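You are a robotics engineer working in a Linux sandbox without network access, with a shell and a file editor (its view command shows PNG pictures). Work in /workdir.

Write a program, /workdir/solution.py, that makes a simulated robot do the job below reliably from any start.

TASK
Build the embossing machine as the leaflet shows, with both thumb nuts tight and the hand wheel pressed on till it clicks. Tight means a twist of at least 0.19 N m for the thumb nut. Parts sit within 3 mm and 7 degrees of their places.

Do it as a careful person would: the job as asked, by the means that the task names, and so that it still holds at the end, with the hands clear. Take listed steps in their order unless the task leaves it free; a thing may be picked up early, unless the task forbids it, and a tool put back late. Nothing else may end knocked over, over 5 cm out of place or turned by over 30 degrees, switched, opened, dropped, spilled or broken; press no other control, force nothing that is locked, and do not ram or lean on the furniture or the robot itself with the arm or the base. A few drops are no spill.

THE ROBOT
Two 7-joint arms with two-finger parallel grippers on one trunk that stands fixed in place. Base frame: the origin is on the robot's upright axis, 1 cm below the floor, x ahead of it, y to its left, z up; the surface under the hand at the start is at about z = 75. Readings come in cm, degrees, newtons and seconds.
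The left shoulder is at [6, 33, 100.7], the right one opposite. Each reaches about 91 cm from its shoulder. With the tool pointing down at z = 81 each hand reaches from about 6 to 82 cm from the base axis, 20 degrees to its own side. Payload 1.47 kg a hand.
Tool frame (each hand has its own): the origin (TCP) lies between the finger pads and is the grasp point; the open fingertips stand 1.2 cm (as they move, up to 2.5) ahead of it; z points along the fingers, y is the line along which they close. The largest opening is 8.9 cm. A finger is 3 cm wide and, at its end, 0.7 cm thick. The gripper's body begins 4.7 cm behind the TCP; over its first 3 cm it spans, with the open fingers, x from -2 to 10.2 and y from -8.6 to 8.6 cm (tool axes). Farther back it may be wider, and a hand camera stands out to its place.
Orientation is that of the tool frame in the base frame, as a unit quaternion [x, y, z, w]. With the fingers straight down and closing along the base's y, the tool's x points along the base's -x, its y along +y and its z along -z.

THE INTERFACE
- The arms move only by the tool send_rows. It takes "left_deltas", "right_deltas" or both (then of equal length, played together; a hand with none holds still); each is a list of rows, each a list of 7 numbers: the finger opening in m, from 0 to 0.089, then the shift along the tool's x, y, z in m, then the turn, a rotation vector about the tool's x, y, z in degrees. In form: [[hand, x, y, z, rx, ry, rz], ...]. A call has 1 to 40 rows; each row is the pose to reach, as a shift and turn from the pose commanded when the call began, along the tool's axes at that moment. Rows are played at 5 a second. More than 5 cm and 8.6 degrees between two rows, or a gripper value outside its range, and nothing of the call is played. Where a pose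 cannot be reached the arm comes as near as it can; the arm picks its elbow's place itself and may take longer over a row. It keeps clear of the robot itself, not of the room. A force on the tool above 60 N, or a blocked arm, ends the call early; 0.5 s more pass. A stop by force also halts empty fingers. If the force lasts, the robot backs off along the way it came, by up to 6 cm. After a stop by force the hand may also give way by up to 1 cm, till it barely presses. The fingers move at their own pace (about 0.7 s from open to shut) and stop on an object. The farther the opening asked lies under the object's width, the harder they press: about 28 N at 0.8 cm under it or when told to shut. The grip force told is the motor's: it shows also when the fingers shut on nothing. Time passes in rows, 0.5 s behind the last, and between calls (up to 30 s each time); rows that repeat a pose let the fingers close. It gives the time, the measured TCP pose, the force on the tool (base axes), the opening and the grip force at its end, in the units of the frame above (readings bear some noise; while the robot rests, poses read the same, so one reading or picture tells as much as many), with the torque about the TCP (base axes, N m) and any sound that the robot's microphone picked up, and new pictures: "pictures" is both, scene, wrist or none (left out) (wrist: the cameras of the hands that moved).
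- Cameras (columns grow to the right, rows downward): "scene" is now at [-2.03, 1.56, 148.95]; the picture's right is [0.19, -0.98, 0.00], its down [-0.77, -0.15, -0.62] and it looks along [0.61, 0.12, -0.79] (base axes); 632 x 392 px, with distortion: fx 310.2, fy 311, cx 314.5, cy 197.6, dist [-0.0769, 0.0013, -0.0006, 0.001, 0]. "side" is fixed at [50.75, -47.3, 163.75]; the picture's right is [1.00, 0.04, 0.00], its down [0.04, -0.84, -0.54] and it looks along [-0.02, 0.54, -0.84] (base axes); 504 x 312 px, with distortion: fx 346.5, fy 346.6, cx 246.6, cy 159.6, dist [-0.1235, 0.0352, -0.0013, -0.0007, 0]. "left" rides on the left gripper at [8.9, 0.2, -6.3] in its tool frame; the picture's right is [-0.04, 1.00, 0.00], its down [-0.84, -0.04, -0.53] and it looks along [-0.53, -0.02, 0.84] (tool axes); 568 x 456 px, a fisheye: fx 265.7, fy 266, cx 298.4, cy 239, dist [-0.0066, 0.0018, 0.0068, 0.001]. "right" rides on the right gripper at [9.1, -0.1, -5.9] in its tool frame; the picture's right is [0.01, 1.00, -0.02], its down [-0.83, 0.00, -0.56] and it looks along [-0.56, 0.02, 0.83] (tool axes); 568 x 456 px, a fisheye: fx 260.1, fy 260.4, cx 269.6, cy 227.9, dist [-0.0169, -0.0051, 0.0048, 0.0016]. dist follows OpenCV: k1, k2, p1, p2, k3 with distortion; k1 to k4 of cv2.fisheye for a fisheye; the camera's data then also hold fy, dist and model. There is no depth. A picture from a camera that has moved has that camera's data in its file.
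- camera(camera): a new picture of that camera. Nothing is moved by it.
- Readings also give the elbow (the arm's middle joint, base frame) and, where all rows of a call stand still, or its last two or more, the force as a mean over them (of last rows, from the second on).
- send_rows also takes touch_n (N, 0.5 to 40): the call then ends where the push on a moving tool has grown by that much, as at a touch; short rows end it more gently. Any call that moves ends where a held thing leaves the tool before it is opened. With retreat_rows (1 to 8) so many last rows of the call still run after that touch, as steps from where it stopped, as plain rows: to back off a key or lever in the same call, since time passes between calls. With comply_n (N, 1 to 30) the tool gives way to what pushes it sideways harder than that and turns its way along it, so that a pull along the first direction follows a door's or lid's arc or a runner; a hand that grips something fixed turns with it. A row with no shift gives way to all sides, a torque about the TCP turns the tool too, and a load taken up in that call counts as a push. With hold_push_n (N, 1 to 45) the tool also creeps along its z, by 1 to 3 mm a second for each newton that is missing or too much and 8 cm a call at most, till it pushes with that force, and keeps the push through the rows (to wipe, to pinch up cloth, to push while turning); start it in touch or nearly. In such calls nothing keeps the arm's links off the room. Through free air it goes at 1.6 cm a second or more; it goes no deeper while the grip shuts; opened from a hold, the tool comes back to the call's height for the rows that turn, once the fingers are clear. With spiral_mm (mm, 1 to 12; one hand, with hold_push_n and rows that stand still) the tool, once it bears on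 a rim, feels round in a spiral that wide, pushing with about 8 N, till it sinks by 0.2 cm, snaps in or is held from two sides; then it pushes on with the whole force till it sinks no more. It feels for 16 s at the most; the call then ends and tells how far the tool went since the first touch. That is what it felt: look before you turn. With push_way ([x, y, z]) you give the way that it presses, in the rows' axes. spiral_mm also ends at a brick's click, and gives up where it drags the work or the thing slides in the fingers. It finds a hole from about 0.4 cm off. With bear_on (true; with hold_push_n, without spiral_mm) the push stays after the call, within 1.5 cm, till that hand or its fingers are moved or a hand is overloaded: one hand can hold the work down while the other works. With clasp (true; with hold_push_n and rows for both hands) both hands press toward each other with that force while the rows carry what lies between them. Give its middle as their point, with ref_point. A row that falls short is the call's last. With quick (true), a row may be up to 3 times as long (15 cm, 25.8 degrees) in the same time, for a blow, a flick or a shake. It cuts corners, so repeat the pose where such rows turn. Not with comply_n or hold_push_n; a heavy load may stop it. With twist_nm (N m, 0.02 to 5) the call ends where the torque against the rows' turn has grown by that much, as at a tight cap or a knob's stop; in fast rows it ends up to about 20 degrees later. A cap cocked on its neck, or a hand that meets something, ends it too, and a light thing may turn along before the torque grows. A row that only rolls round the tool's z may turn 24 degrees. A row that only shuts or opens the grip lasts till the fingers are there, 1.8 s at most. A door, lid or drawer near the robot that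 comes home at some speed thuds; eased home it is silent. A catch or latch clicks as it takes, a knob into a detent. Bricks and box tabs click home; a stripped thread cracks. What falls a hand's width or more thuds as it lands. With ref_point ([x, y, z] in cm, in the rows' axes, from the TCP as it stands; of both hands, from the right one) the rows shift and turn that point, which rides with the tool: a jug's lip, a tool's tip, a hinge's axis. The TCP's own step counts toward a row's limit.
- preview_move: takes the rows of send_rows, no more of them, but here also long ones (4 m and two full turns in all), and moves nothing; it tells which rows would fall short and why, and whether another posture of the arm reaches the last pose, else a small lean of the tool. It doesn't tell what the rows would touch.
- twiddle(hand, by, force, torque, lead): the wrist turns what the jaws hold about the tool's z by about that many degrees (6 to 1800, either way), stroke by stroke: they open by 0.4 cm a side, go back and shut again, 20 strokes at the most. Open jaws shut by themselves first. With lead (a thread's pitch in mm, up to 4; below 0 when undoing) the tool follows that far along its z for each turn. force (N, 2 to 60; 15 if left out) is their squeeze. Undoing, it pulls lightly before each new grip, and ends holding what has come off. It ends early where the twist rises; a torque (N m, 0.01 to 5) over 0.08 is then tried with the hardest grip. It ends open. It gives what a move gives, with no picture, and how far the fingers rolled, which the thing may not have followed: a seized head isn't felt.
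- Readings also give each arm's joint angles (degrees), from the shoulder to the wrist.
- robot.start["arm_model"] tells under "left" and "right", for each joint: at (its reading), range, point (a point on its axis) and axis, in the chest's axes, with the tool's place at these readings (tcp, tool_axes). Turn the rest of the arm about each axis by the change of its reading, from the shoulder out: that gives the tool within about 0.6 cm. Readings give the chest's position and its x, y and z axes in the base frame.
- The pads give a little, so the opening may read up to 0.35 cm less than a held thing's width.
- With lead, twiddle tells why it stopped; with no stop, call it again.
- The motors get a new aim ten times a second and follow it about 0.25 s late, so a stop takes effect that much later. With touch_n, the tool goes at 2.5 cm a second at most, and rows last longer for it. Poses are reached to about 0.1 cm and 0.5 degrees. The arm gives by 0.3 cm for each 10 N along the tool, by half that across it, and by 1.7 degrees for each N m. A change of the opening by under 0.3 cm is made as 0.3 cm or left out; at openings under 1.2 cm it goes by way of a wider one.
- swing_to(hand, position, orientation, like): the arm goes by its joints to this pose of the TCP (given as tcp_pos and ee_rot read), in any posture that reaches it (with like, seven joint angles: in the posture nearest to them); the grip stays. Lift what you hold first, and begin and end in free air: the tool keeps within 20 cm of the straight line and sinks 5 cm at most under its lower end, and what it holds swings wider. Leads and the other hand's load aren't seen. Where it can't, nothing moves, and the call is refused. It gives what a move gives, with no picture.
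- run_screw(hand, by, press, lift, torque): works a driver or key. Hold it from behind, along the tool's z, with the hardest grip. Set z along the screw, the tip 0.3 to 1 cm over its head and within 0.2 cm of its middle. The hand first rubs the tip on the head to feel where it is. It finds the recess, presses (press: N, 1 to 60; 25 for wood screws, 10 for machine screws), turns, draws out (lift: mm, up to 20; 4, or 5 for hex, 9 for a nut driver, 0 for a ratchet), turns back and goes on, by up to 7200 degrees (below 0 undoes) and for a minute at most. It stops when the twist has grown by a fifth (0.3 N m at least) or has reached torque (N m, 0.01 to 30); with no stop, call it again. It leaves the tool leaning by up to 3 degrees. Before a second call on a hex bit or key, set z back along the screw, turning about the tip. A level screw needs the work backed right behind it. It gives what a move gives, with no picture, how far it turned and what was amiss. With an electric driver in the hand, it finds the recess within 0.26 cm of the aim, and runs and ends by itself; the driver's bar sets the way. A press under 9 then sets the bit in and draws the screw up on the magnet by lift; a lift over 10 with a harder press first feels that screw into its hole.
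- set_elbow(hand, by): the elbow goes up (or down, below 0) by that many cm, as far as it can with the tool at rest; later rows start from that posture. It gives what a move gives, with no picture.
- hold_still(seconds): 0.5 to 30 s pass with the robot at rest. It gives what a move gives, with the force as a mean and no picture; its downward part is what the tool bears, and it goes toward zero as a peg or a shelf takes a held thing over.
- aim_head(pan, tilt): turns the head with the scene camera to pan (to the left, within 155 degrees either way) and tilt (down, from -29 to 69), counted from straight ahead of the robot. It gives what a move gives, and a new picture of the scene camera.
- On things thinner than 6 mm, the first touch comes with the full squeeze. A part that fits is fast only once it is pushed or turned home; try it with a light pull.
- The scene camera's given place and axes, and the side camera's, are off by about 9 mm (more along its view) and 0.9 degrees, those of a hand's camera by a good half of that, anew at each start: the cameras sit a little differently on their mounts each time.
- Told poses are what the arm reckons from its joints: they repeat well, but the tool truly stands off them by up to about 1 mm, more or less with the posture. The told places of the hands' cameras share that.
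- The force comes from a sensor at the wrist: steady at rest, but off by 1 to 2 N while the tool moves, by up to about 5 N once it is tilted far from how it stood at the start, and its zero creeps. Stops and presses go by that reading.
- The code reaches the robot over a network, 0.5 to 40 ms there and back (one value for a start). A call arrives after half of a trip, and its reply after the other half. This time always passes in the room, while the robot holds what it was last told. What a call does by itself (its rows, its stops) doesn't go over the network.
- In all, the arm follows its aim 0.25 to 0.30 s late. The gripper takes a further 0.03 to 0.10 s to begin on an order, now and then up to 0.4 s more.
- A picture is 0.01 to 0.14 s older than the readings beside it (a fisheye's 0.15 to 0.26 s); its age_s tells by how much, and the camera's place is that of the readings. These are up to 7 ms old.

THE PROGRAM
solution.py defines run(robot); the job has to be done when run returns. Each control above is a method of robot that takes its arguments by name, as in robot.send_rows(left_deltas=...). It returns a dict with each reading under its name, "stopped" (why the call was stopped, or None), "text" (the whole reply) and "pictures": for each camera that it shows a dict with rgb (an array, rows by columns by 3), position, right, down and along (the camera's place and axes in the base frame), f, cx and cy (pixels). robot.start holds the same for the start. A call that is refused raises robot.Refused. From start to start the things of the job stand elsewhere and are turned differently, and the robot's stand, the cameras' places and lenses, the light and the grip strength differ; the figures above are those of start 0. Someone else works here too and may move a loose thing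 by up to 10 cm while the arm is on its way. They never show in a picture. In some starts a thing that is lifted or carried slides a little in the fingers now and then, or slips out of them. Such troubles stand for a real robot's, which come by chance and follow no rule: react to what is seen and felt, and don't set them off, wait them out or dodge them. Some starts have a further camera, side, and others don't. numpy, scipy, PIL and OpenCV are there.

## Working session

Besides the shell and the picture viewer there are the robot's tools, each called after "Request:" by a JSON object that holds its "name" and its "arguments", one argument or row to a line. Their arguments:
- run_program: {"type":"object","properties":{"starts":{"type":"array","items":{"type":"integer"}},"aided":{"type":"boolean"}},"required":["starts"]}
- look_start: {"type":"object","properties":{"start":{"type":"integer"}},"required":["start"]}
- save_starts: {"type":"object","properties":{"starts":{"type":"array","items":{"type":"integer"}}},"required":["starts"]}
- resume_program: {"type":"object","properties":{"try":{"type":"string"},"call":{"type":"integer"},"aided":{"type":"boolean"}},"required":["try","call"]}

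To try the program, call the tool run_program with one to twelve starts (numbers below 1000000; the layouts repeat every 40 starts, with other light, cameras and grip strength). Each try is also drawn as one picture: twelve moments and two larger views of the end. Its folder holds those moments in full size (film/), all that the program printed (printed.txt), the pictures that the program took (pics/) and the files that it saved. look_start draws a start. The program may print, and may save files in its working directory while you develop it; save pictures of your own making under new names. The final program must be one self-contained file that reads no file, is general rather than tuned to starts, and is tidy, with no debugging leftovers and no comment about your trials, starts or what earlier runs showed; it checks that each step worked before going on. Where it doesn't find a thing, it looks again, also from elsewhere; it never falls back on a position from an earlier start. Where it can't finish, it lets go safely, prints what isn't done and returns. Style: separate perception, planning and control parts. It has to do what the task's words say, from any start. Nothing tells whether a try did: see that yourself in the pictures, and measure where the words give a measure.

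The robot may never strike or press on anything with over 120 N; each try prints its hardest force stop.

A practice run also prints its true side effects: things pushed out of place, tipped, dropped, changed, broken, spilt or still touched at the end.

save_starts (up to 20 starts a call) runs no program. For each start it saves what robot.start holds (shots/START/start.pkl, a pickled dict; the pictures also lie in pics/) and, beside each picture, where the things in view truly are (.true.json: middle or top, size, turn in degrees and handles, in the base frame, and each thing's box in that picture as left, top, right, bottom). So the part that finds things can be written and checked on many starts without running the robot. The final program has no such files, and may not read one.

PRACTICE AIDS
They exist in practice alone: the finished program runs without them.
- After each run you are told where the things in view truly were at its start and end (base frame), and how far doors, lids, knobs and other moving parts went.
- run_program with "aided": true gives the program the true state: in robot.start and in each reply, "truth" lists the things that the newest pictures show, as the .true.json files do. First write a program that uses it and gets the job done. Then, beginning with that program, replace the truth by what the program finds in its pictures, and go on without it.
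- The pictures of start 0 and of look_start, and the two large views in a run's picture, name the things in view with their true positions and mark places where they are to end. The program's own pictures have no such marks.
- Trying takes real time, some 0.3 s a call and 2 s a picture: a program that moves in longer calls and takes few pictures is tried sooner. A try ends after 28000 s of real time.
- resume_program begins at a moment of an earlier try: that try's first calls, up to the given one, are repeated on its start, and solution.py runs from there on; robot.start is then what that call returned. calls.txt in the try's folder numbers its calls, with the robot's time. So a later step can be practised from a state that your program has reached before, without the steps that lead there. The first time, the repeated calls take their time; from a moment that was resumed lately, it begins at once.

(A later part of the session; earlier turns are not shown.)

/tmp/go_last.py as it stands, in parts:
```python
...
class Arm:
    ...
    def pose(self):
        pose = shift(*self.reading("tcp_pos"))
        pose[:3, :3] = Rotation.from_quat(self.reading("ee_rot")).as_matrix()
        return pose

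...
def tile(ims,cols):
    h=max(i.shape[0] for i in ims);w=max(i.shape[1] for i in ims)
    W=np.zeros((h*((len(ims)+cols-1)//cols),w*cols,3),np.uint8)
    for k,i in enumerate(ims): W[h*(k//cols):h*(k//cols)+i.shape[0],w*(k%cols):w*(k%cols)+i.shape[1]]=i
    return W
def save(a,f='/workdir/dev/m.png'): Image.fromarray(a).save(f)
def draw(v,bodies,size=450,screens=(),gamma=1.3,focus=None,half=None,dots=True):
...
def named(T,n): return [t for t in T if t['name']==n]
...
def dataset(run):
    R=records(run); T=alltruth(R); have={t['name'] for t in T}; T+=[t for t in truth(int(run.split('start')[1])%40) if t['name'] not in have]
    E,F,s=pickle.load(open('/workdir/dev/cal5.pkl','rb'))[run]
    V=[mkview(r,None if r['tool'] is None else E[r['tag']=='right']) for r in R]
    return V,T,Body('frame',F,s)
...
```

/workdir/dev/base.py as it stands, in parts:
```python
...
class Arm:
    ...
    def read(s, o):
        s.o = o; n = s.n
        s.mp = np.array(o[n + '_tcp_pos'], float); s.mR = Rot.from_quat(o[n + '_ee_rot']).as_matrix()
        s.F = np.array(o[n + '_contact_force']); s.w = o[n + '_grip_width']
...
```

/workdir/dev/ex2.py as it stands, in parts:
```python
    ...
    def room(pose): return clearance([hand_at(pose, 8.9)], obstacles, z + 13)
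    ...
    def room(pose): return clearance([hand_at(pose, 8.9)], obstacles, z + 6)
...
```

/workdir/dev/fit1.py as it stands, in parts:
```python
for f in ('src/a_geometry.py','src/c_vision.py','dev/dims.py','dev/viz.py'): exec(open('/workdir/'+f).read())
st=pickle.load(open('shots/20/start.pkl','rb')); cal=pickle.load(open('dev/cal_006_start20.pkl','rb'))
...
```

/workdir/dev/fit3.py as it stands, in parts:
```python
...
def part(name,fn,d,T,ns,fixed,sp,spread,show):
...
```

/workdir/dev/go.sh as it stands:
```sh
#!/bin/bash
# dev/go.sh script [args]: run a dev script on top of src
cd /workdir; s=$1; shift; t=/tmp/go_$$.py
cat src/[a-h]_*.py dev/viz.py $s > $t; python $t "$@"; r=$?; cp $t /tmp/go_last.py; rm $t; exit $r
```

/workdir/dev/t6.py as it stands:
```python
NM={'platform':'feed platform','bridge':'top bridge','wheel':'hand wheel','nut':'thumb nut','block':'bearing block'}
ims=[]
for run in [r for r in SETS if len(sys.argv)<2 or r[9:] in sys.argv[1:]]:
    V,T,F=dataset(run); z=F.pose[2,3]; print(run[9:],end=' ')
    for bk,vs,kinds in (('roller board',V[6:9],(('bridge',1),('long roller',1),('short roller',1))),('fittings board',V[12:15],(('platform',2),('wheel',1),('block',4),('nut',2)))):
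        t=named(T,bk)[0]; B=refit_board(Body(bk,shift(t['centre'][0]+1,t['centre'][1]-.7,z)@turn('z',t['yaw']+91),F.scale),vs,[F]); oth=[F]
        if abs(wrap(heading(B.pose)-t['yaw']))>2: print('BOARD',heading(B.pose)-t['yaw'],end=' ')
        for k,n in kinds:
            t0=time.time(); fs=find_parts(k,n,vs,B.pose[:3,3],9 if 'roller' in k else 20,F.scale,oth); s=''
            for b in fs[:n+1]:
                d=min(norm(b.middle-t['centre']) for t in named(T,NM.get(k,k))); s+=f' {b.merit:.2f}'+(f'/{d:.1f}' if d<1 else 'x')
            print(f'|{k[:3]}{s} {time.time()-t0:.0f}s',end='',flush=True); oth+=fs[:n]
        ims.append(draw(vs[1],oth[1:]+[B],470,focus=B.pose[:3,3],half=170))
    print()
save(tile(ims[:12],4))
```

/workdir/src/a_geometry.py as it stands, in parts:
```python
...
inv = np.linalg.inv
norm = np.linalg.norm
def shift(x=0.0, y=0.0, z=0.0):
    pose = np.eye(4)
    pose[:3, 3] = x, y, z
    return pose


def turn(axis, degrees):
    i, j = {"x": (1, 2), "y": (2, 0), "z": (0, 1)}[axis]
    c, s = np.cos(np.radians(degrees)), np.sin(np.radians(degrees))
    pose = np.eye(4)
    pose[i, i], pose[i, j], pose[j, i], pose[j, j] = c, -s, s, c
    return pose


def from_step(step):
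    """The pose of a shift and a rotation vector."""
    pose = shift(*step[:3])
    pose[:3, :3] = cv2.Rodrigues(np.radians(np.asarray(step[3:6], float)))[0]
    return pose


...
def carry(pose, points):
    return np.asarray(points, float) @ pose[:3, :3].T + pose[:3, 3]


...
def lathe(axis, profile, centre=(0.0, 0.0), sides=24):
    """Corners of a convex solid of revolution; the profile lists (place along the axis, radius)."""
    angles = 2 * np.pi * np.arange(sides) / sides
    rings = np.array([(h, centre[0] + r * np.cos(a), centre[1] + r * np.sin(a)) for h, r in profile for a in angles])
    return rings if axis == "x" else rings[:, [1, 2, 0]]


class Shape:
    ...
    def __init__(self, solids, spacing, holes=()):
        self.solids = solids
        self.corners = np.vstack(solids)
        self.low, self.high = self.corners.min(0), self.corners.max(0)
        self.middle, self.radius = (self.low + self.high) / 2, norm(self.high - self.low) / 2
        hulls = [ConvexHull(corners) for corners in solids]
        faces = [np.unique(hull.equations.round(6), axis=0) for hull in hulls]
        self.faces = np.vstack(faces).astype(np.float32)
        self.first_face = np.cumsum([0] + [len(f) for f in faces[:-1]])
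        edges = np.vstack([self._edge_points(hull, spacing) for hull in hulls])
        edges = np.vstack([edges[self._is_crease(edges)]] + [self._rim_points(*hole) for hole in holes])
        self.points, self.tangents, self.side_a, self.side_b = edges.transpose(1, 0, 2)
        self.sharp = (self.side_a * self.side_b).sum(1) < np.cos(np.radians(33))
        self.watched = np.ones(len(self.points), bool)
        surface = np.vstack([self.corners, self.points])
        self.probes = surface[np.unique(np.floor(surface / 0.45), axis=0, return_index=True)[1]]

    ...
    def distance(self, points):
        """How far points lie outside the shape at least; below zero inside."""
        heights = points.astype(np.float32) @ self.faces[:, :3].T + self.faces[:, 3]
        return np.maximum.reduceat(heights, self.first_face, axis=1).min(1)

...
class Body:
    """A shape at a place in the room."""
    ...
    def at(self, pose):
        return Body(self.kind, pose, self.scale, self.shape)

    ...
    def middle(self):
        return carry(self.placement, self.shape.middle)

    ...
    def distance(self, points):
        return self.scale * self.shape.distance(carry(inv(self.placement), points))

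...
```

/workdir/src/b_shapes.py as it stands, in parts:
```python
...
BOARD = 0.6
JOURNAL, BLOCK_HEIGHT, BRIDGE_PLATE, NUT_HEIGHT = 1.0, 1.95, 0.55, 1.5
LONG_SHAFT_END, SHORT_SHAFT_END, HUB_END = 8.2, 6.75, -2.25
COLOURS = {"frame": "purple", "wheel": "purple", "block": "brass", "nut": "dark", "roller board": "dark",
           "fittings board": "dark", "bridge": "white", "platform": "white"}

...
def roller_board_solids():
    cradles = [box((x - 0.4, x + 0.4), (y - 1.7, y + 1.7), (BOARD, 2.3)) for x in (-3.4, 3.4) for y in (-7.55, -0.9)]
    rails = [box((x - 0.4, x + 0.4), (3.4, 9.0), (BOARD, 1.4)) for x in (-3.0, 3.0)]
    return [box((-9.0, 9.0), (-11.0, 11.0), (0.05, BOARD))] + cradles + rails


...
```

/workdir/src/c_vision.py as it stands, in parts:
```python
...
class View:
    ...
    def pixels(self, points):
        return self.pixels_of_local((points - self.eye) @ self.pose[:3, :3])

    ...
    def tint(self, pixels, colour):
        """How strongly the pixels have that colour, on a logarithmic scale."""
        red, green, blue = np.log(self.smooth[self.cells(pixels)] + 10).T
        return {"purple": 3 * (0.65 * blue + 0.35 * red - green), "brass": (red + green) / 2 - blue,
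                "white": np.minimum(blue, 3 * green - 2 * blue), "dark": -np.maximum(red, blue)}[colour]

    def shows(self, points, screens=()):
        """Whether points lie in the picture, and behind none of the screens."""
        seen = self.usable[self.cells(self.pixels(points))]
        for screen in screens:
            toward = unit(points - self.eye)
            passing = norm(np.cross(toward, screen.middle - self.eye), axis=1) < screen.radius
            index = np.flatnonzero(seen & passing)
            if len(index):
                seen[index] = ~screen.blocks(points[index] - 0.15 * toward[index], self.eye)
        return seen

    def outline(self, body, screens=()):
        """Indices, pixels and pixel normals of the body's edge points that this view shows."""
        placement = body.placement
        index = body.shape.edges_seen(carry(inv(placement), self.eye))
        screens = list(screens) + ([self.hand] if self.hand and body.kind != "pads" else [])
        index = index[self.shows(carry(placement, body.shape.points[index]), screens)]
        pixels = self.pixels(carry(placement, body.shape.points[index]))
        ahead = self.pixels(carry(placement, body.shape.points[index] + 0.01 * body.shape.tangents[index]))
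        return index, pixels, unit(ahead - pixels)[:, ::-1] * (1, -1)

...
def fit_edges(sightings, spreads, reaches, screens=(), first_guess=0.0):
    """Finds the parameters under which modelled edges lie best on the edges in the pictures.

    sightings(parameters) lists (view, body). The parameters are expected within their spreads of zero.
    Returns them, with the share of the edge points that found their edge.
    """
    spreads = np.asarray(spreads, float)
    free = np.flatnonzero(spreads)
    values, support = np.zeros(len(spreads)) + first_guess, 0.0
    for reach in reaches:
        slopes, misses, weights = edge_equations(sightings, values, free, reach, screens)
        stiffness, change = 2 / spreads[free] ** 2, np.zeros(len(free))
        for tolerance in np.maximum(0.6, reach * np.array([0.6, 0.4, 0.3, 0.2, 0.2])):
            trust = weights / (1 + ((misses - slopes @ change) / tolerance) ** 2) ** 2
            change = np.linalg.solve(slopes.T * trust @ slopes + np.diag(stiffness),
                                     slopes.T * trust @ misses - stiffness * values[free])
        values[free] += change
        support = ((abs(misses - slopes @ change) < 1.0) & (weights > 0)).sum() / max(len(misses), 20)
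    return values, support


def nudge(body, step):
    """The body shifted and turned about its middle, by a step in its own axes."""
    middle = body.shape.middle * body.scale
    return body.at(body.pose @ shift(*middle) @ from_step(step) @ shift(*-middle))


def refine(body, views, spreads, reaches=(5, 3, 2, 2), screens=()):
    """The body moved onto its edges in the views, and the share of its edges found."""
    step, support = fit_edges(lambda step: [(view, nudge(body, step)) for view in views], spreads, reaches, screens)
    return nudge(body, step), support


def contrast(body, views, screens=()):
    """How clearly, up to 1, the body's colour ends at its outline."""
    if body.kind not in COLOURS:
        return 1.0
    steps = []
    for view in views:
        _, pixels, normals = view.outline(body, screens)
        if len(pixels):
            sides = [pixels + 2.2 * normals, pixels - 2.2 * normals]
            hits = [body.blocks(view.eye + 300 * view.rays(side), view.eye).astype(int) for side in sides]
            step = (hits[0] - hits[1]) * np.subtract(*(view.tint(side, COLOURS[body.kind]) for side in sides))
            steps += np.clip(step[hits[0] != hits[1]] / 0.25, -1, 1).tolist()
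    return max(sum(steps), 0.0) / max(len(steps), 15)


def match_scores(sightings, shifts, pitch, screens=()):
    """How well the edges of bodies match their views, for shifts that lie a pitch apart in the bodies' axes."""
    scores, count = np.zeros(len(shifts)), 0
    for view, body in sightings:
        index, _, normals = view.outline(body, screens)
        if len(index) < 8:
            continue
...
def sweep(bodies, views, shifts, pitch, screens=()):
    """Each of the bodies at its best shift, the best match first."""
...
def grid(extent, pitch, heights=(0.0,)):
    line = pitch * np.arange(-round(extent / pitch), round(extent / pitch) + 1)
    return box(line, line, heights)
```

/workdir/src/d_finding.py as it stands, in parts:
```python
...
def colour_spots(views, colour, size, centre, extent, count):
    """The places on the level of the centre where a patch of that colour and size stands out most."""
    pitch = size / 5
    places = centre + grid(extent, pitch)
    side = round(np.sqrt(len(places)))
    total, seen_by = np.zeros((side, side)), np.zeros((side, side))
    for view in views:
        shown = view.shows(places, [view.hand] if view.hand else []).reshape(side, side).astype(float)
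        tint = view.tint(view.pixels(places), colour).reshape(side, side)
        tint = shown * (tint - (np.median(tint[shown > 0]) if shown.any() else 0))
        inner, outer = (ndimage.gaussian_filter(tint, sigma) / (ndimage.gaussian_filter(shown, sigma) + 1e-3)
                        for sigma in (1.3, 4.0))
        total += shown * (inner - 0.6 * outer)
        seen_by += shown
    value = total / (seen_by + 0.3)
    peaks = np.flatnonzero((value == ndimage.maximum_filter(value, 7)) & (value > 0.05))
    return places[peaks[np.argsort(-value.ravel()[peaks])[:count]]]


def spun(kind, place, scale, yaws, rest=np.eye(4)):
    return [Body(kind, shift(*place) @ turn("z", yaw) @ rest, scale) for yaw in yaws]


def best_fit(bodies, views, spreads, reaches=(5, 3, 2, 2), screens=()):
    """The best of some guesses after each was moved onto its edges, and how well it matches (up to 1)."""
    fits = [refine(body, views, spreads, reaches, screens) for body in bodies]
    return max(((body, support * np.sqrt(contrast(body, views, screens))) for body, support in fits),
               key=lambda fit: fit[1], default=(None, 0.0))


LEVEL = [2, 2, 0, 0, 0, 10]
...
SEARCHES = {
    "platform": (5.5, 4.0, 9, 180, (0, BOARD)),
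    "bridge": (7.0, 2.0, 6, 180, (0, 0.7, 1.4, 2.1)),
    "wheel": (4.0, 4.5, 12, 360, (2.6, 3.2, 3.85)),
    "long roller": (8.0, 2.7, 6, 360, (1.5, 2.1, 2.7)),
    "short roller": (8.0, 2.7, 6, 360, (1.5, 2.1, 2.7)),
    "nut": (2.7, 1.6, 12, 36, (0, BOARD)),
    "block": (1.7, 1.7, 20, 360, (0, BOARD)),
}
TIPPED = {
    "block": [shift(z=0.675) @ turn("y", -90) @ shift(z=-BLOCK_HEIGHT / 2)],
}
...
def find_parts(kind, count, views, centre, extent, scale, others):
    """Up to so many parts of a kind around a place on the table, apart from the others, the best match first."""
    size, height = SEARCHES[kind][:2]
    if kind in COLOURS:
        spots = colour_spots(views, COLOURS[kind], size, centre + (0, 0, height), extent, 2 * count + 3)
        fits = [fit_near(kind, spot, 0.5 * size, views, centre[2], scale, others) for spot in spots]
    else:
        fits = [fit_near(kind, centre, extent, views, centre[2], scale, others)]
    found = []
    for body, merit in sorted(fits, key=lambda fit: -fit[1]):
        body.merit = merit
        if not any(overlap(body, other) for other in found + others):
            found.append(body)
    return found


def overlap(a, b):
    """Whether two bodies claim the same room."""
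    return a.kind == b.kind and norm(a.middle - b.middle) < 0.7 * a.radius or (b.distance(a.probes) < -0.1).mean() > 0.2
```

View /workdir/dev/m.png

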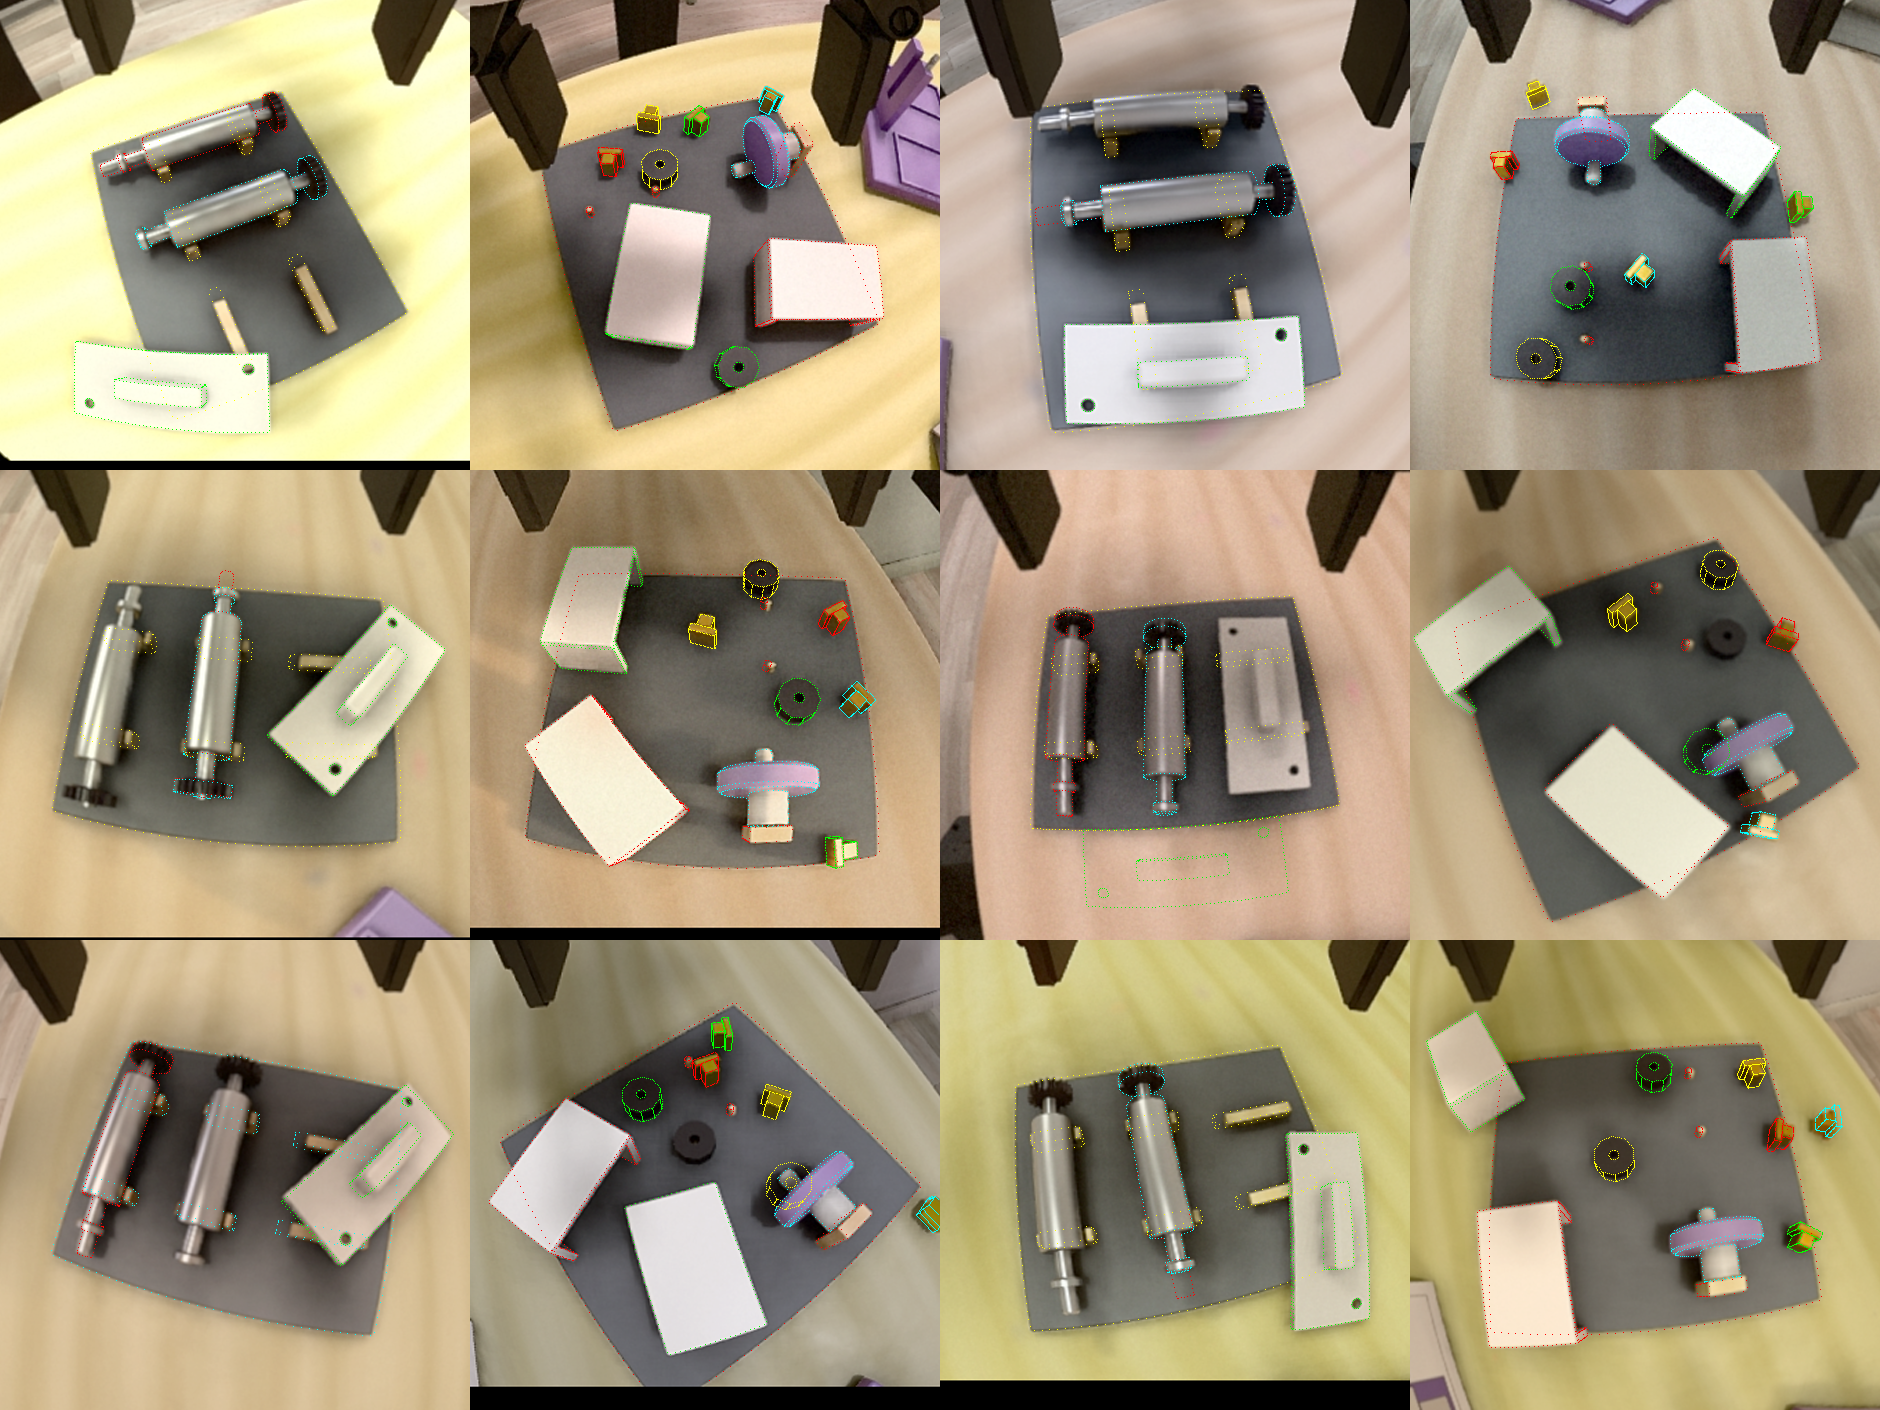

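```bash
cd /workdir && python - <<'EOF'
s=open('src/a_geometry.py').read()
s=s.replace("np.cos(np.radians(33))","np.cos(np.radians(40))").replace("        self.solids = solids\n","        self.solids, self.holes = solids, holes\n")
open('src/a_geometry.py','w').write(s)
s=open('src/b_shapes.py').read()
s=s.replace("(3.4, 9.0), (BOARD, 1.4)","(4.1, 9.1), (BOARD, 1.4)").replace('''        "block": (''','''        "shaft end": ([lathe("x", ((SHORT_SHAFT_END, 0.5), (LONG_SHAFT_END, 0.5)), sides=16)], 0.12),
        "block": (''').replace('''"platform": "white"}''','''"platform": "white", "shaft end": "white"}''')
open('src/b_shapes.py','w').write(s)
s=open('src/c_vision.py').read()
s=s.replace('''"white": np.minimum(blue, 3 * green - 2 * blue), "dark": -np.maximum(red, blue)}''','''"white": np.minimum(2.5 * blue - 1.5 * red, 4 * green - 3 * blue), "dark": -np.maximum(green, blue)}''')
s=s.replace("support = ((abs(misses - slopes @ change) < 1.0) & (weights > 0)).sum() / max(len(misses), 20)","support = weights[abs(misses - slopes @ change) < 1.0].sum() / max(len(misses), 20)")
old=s[s.index('def nudge('):s.index('def contrast(')]
s=s.replace(old,'''def refine(body, views, spreads, reaches=(5, 3, 2, 2), screens=(), axes=np.eye(3)):
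    """The body moved onto its edges in the views, and the share of its edges found.

    The spreads tell how far it may shift along the axes and turn about them, round its middle.
    """
    pivot = shift(*body.middle)
    pivot[:3, :3] = axes
    local = inv(pivot) @ body.pose

    def moved(step):
        return body.at(pivot @ from_step(step) @ local)

    step, support = fit_edges(lambda step: list(itertools.product(views, [moved(step)])), spreads, reaches, screens)
    return moved(step), support


''')
s=s.replace('''    return max(sum(steps), 0.0) / max(len(steps), 15)
''','''    return max(sum(steps), 0.0) / max(len(steps), 15)


def hole_contrast(nut, views):
    """How clearly, up to 1, a nut's hole is darker than its top."""
    points = carry(nut.placement, lathe("z", ((NUT_HEIGHT, 0.1), (NUT_HEIGHT, 0.75)), sides=8))
    tints = [view.tint(view.pixels(points), "dark") for view in views if view.shows(points, view.screens()).all()]
    return np.mean([np.clip((tint[:8].mean() - np.sort(tint[8:])[-2]) / 0.2, 0, 1) for tint in tints] or [0.0])
''')
s=s.replace('''    def shows(self''','''    def screens(self, others=()):
        return list(others) + ([self.hand] if self.hand else [])

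    def shows(self''').replace('''        screens = list(screens) + ([self.hand] if self.hand and body.kind != "pads" else [])
''','''        screens = screens if body.kind == "pads" else self.screens(screens)
''')
open('src/c_vision.py','w').write(s)
s=open('src/d_finding.py').read()
s=s.replace("[view.hand] if view.hand else []","view.screens()")
old=s[s.index('LOOSE = '):]
s=s.replace(old,'''FREE = [1, 1, 1, 8, 8, 8]


def merit_of(body, support, views, screens):
    merit = support * np.sqrt(contrast(body, views, screens))
    return merit * (0.5 + 0.5 * hole_contrast(body, views)) if body.kind == "nut" else merit


def settle(guesses, views, screens):
    """The best fit of a resting part. It is taken to lie askew only where that matches clearly better."""
    reaches = (6, 4, 3, 2, 2) if guesses[0].radius > 3 else (3, 2, 2)
    level, askew = (best_fit(guesses, views, spreads, reaches, screens) for spreads in (LEVEL, FREE))
    return askew if askew[1] > level[1] + 0.08 else level


def guesses_near(kind, place, extent, views, scale, screens):
    """Poses in which a part of that kind may lie within the extent of a place on the table."""
    size, _, step, period, heights = SEARCHES[kind]
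    pitch, guesses = 0.08 + size / 20, []
    for rest in [np.eye(4)] + TIPPED.get(kind, []):
        bodies = spun(kind, place, scale, range(0, period, step), shift(*(scale - 1) * rest[:3, 3]) @ rest)
        guesses += sweep(bodies, views, grid(extent, pitch, scale * np.array(heights)), 1.3 * pitch, screens)[:3]
    return guesses


def find_parts(kind, count, views, centre, extent, scale, others):
    """Up to so many parts of a kind around a place on the table, apart from the others, the best match first."""
    size, height = SEARCHES[kind][:2]
    spots = colour_spots(views, COLOURS[kind], size, centre + (0, 0, height), extent, 2 * count + 3) - (0, 0, height)
    fits = [settle(guesses_near(kind, spot, 0.5 * size, views, scale, others), views, others) for spot in spots]
    found = []
    for body, merit in sorted(fits, key=lambda fit: -fit[1]):
        body.merit = merit
        if not any(overlap(body, other) for other in found + others):
            found.append(body)
    return found


def find_rollers(kinds, views, centre, extent, scale, others):
    """The rollers of these kinds around a place on the table. They differ only in the shaft's end."""
    found = []
    for _ in kinds:
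        guesses = guesses_near("short roller", centre, extent, views, scale, others)
        guesses = [guess for guess in guesses if not any(overlap(guess, other) for other in found)]
    return found


def overlap(a, b):
    """Whether two bodies claim the same room."""
    return a.kind == b.kind and norm(a.middle - b.middle) < 0.3 * a.radius or (b.distance(a.probes) < -0.1).mean() > 0.15


''')
s=s.replace("support * np.sqrt(contrast(body, views, screens))) for","merit_of(body, support, views, screens)) for")
# rollers: sweep with taken places left out
s=s.replace('''        guesses += sweep(bodies, views, grid(extent, pitch, scale * np.array(heights)), 1.3 * pitch, screens)[:3]
''','''        guesses += sweep(bodies, views, shifts, 1.3 * pitch, screens if extent < 4 else ())[:3]
''').replace('''    pitch, guesses = 0.08 + size / 20, []
''','''    pitch, guesses = 0.08 + size / 20, []
    shifts = grid(extent, pitch, scale * np.array(heights))
    for taken in (screen for screen in screens if screen.kind.endswith("roller") and kind.endswith("roller")):
        shifts = shifts[taken.distance(place + shifts) > 1.0]
''')
old=s[s.index('    found = []\n    for _ in kinds:'):s.index('def overlap')]
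s=s.replace(old,'''    def shaft_merit(roller):
        return best_fit([Body("shaft end", roller.pose, scale)], views, [0.01, 0.01, 0, 0, 0, 0], (2,), others)[1]

    found = []
    for _ in kinds:
        guesses = guesses_near("short roller", centre, extent, views, scale, others + found)
        roller, merit = settle(guesses + [guesses[0].at(guesses[0].pose @ turn("z", 180))], views, others + found)
        roller.merit = merit
        found.append(roller)
    found.sort(key=shaft_merit, reverse=True)
    print([round(float(shaft_merit(r)),2) for r in found],end='')
    out = [Body(kind, roller.pose, scale) for kind, roller in zip(sorted(kinds), found)]
    for a,b in zip(out,found): a.merit=b.merit
    return out


''')
open('src/d_finding.py','w').write(s)
s=open('dev/t6.py').read()
s=s.replace("('long roller',1),('short roller',1)","('roller',2)").replace("fs=find_parts(k,n,vs,B.pose[:3,3],9 if 'roller' in k else 20,F.scale,oth)","fs=find_rollers(['long roller','short roller'],vs,B.pose[:3,3],9,F.scale,oth) if k=='roller' else find_parts(k,n,vs,B.pose[:3,3],20,F.scale,oth)").replace("NM.get(k,k)","NM.get(k,b.kind)").replace(" {time.time()-t0:.0f}s","")
open('dev/t6.py','w').write(s)
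EOF
export OMP_NUM_THREADS=1 OPENBLAS_NUM_THREADS=1; sed -i 's/^cd \/workdir;/export OMP_NUM_THREADS=1 OPENBLAS_NUM_THREADS=1; cd \/workdir;/' dev/go.sh
time (dev/go.sh dev/t6.py 1 15 0 12 14 5 2 > /tmp/o1 & dev/go.sh dev/t6.py 3 4 7 10 11 13 17 > /tmp/o2; wait); cat /tmp/o1 /tmp/o2
```

```text
1 |bri 0.78/0.4 0.02x[0.2, 0.0]|rol 0.47/0.8 0.53/0.3|pla 0.78/0.2 0.62/0.2 0.27x|whe 0.60/0.3 0.13x|blo 0.67/0.3 0.65/0.3 0.58/0.3 0.57/0.3 0.24x|nut 0.66/0.3 0.48/0.3 0.10x
15 |bri 0.79/0.1 0.16x[0.24, 0.0]|rol 0.51/0.2 0.47/0.2|pla 0.78/0.2 0.75/0.2 0.25x|whe 0.56/0.1 0.10x|blo 0.69/0.1 0.69/0.2 0.59/0.1 0.53/0.1 0.23x|nut 0.72/0.1 0.55/0.1 0.19x
0 |bri 0.76/0.2 0.14x[0.34, 0.03]|rol 0.41/0.1 0.50/0.2|pla 0.81/0.1 0.72/0.1 0.17x|whe 0.75/0.2 0.10x|blo 0.61/0.1 0.60/0.2 0.59/0.1 0.58/0.1 0.27x|nut 0.76/0.1 0.38/0.1 0.11x
12 |bri 0.80/0.2 0.13x[0.11, 0.0]|rol 0.52/0.1 0.55/0.1|pla 0.75/0.2 0.57/0.1 0.12x|whe 0.40/0.1 0.15x|blo 0.58/0.2 0.48/0.2 0.48/0.1 0.36/0.1 0.11x|nut 0.56/0.1 0.19x 0.07x
14 |bri 0.57/0.2 0.24x[0.1, 0.0]|rol 0.48/0.3 0.37/0.2|pla 0.75/0.1 0.74/0.2 0.15x|whe 0.60/0.2 0.17x|blo 0.67/0.0 0.65/0.0 0.64/0.1 0.46/0.3 0.21x|nut 0.43/0.1 0.23x 0.10x
2 |bri 0.76/0.1 0.26x[0.21, 0.0]|rol 0.56/0.2 0.53/0.1|pla 0.74/0.1 0.69/0.1 0.26x|whe 0.67/0.1 0.06x|blo 0.63/0.1 0.60/0.0 0.53/0.0 0.25x 0.16x|nut 0.64/0.1 0.23x 0.15x
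5 |bri 0.78/0.2 0.14x[0.13, 0.01]|rol 0.55/0.2 0.48/0.2|pla 0.56/0.2 0.54/0.2 0.13x|whe 0.47/0.2 0.14x|blo 0.50/0.1 0.49/0.5 0.48/0.1 0.40/0.8 0.23x|nut 0.66/0.2 0.58/0.1 0.14x
10 |bri 0.31x 0.18x[0.15, 0.0]|rol 0.57/0.4 0.52/0.2|pla 0.70/0.0 0.57/0.0 0.18x|whe 0.54/0.1 0.09x|blo 0.63/0.2 0.63/0.2 0.58/0.1 0.56/0.1 0.11x|nut 0.37/0.1 0.21/0.7 0.17x
11 |bri 0.51x 0.18x[0.15, 0.04]|rol 0.51/0.1 0.49/0.2|pla 0.60/0.2 0.44/0.2 0.27x|whe 0.37/0.2 0.14x|blo 0.61/0.1 0.50/0.2 0.47/0.2 0.44/0.2 0.16x|nut 0.29/0.1 0.17x 0.08x
13 |bri 0.78/0.3 0.18x[0.23, 0.06]|rol 0.56/0.3 0.60/0.3|pla 0.68/0.4 0.56/0.4 0.18x|whe 0.54/0.6 0.14x|blo 0.63/0.4 0.52/0.3 0.51/0.7 0.38/0.8 0.13x|nut 0.70/0.3 0.61/0.3 0.22x
17 |bri 0.61/0.1 0.16x[0.15, 0.04]|rol 0.44/0.3 0.47/0.7|pla 0.71/0.2 0.59/0.2 0.10x|whe 0.63/0.1 0.30x|blo 0.55/0.2 0.51/0.2 0.47/0.2 0.28/0.6 0.22x|nut 0.56/0.2 0.40/0.1 0.17x
3 |bri 0.85/0.2 0.12x[0.08, 0.0]|rol 0.62x 0.59x|pla 0.73/0.1 0.67/0.1 0.10x|whe 0.57/0.1 0.12x|blo 0.66/0.2 0.65/0.2 0.53/0.2 0.52/0.2 0.19x|nut 0.60/0.1 0.54/0.2 0.21x
4 |bri 0.84/0.1 0.18x[0.18, 0.03]|rol 0.55/0.1 0.54/0.2|pla 0.75/0.1 0.75/0.1 0.11x|whe 0.67/0.0 0.15x|blo 0.68/0.1 0.68/0.1 0.61/0.1 0.60/0.1 0.36x|nut 0.63/0.1 0.54/0.1 0.16x
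7 |bri 0.80/0.2 0.19x[0.2, 0.0]|rol 0.64/0.1 0.52/0.2|pla 0.79/0.2 0.78/0.1 0.11x|whe 0.63/0.2 0.15x|blo 0.59/0.0 0.52/0.1 0.51/0.0 0.47/0.5 0.23x|nut 0.59/0.1 0.47/0.0 0.17x
real	2m18.158s
user	4m31.838s
sys	0m0.676s
```

```bash
cd /workdir && cat > dev/t7.py <<'EOF'
ims=[]
for run,nm,kind,ix,j in (('011_start10','top bridge','bridge',(6,7,8),0),('011_start11','top bridge','bridge',(6,7,8),0),('011_start3','long roller',None,(6,7,8),0),('011_start12','thumb nut','nut',(12,13,14),0),('011_start14','thumb nut','nut',(12,13,14),0),('011_start2','thumb nut','nut',(12,13,14),1),('011_start11','thumb nut','nut',(12,13,14),0),('011_start11','thumb nut','nut',(12,13,14),1),('011_start10','thumb nut','nut',(12,13,14),1),('011_start2','bearing block','block',(12,13,14),0)):
    V,T,F=dataset(run); t=named(T,nm)[j]; vs=[V[i] for i in ix]; bs=[]
    if kind:
        c=np.r_[t['centre'][:2],F.pose[2,3]]; b,m=settle(guesses_near(kind,c,1.,vs,F.scale,[]),vs,[]); bs=[b]
        size,h=SEARCHES[kind][:2]; sp=colour_spots(vs,COLOURS[kind],size,c+[0,0,h],18,20); d=norm(sp[:,:2]-c[:2],axis=1)
        print(run,kind,round(m,2),(b.middle-t['centre']).round(1),'contrast',round(contrast(b,vs),2),'hole',kind=='nut' and round(hole_contrast(b,vs),2),'spot rank',d.argmin(),d.min().round(1))
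    ims+=[draw(v,bs,210,focus=t['centre'],half=35 if kind in('nut','block') else 100,gamma=1.6,dots=False) for v in vs]
save(tile(ims,9))
EOF
dev/go.sh dev/t7.py
```

```text
011_start10 bridge 0.68 [-0.1 -0.1 -0. ] contrast 0.9 hole False spot rank 3 4.4
011_start11 bridge 0.84 [-0.   0.1 -0. ] contrast 1.0 hole False spot rank 1 4.4
011_start12 nut 0.41 [-0.  -0.1 -0. ] contrast 0.58 hole 1.0 spot rank 5 0.5
011_start14 nut 0.58 [-0.  -0.1  0. ] contrast 0.61 hole 1.0 spot rank 2 0.0
011_start2 nut 0.65 [ 0.  -0.   0.1] contrast 0.69 hole 1.0 spot rank 1 0.8
011_start11 nut 0.35 [-0.2 -0.   0. ] contrast 0.38 hole 1.0 spot rank 9 1.2
011_start11 nut 0.29 [-0.1  0.1  0. ] contrast 0.4 hole 0.94 spot rank 0 1.2
011_start10 nut 0.3 [-0. -0. -0.] contrast 0.28 hole 1.0 spot rank 3 1.6
011_start2 block 0.05 [-0.8 -0.1 -0.6] contrast 0.03 hole False spot rank 3 0.3
```

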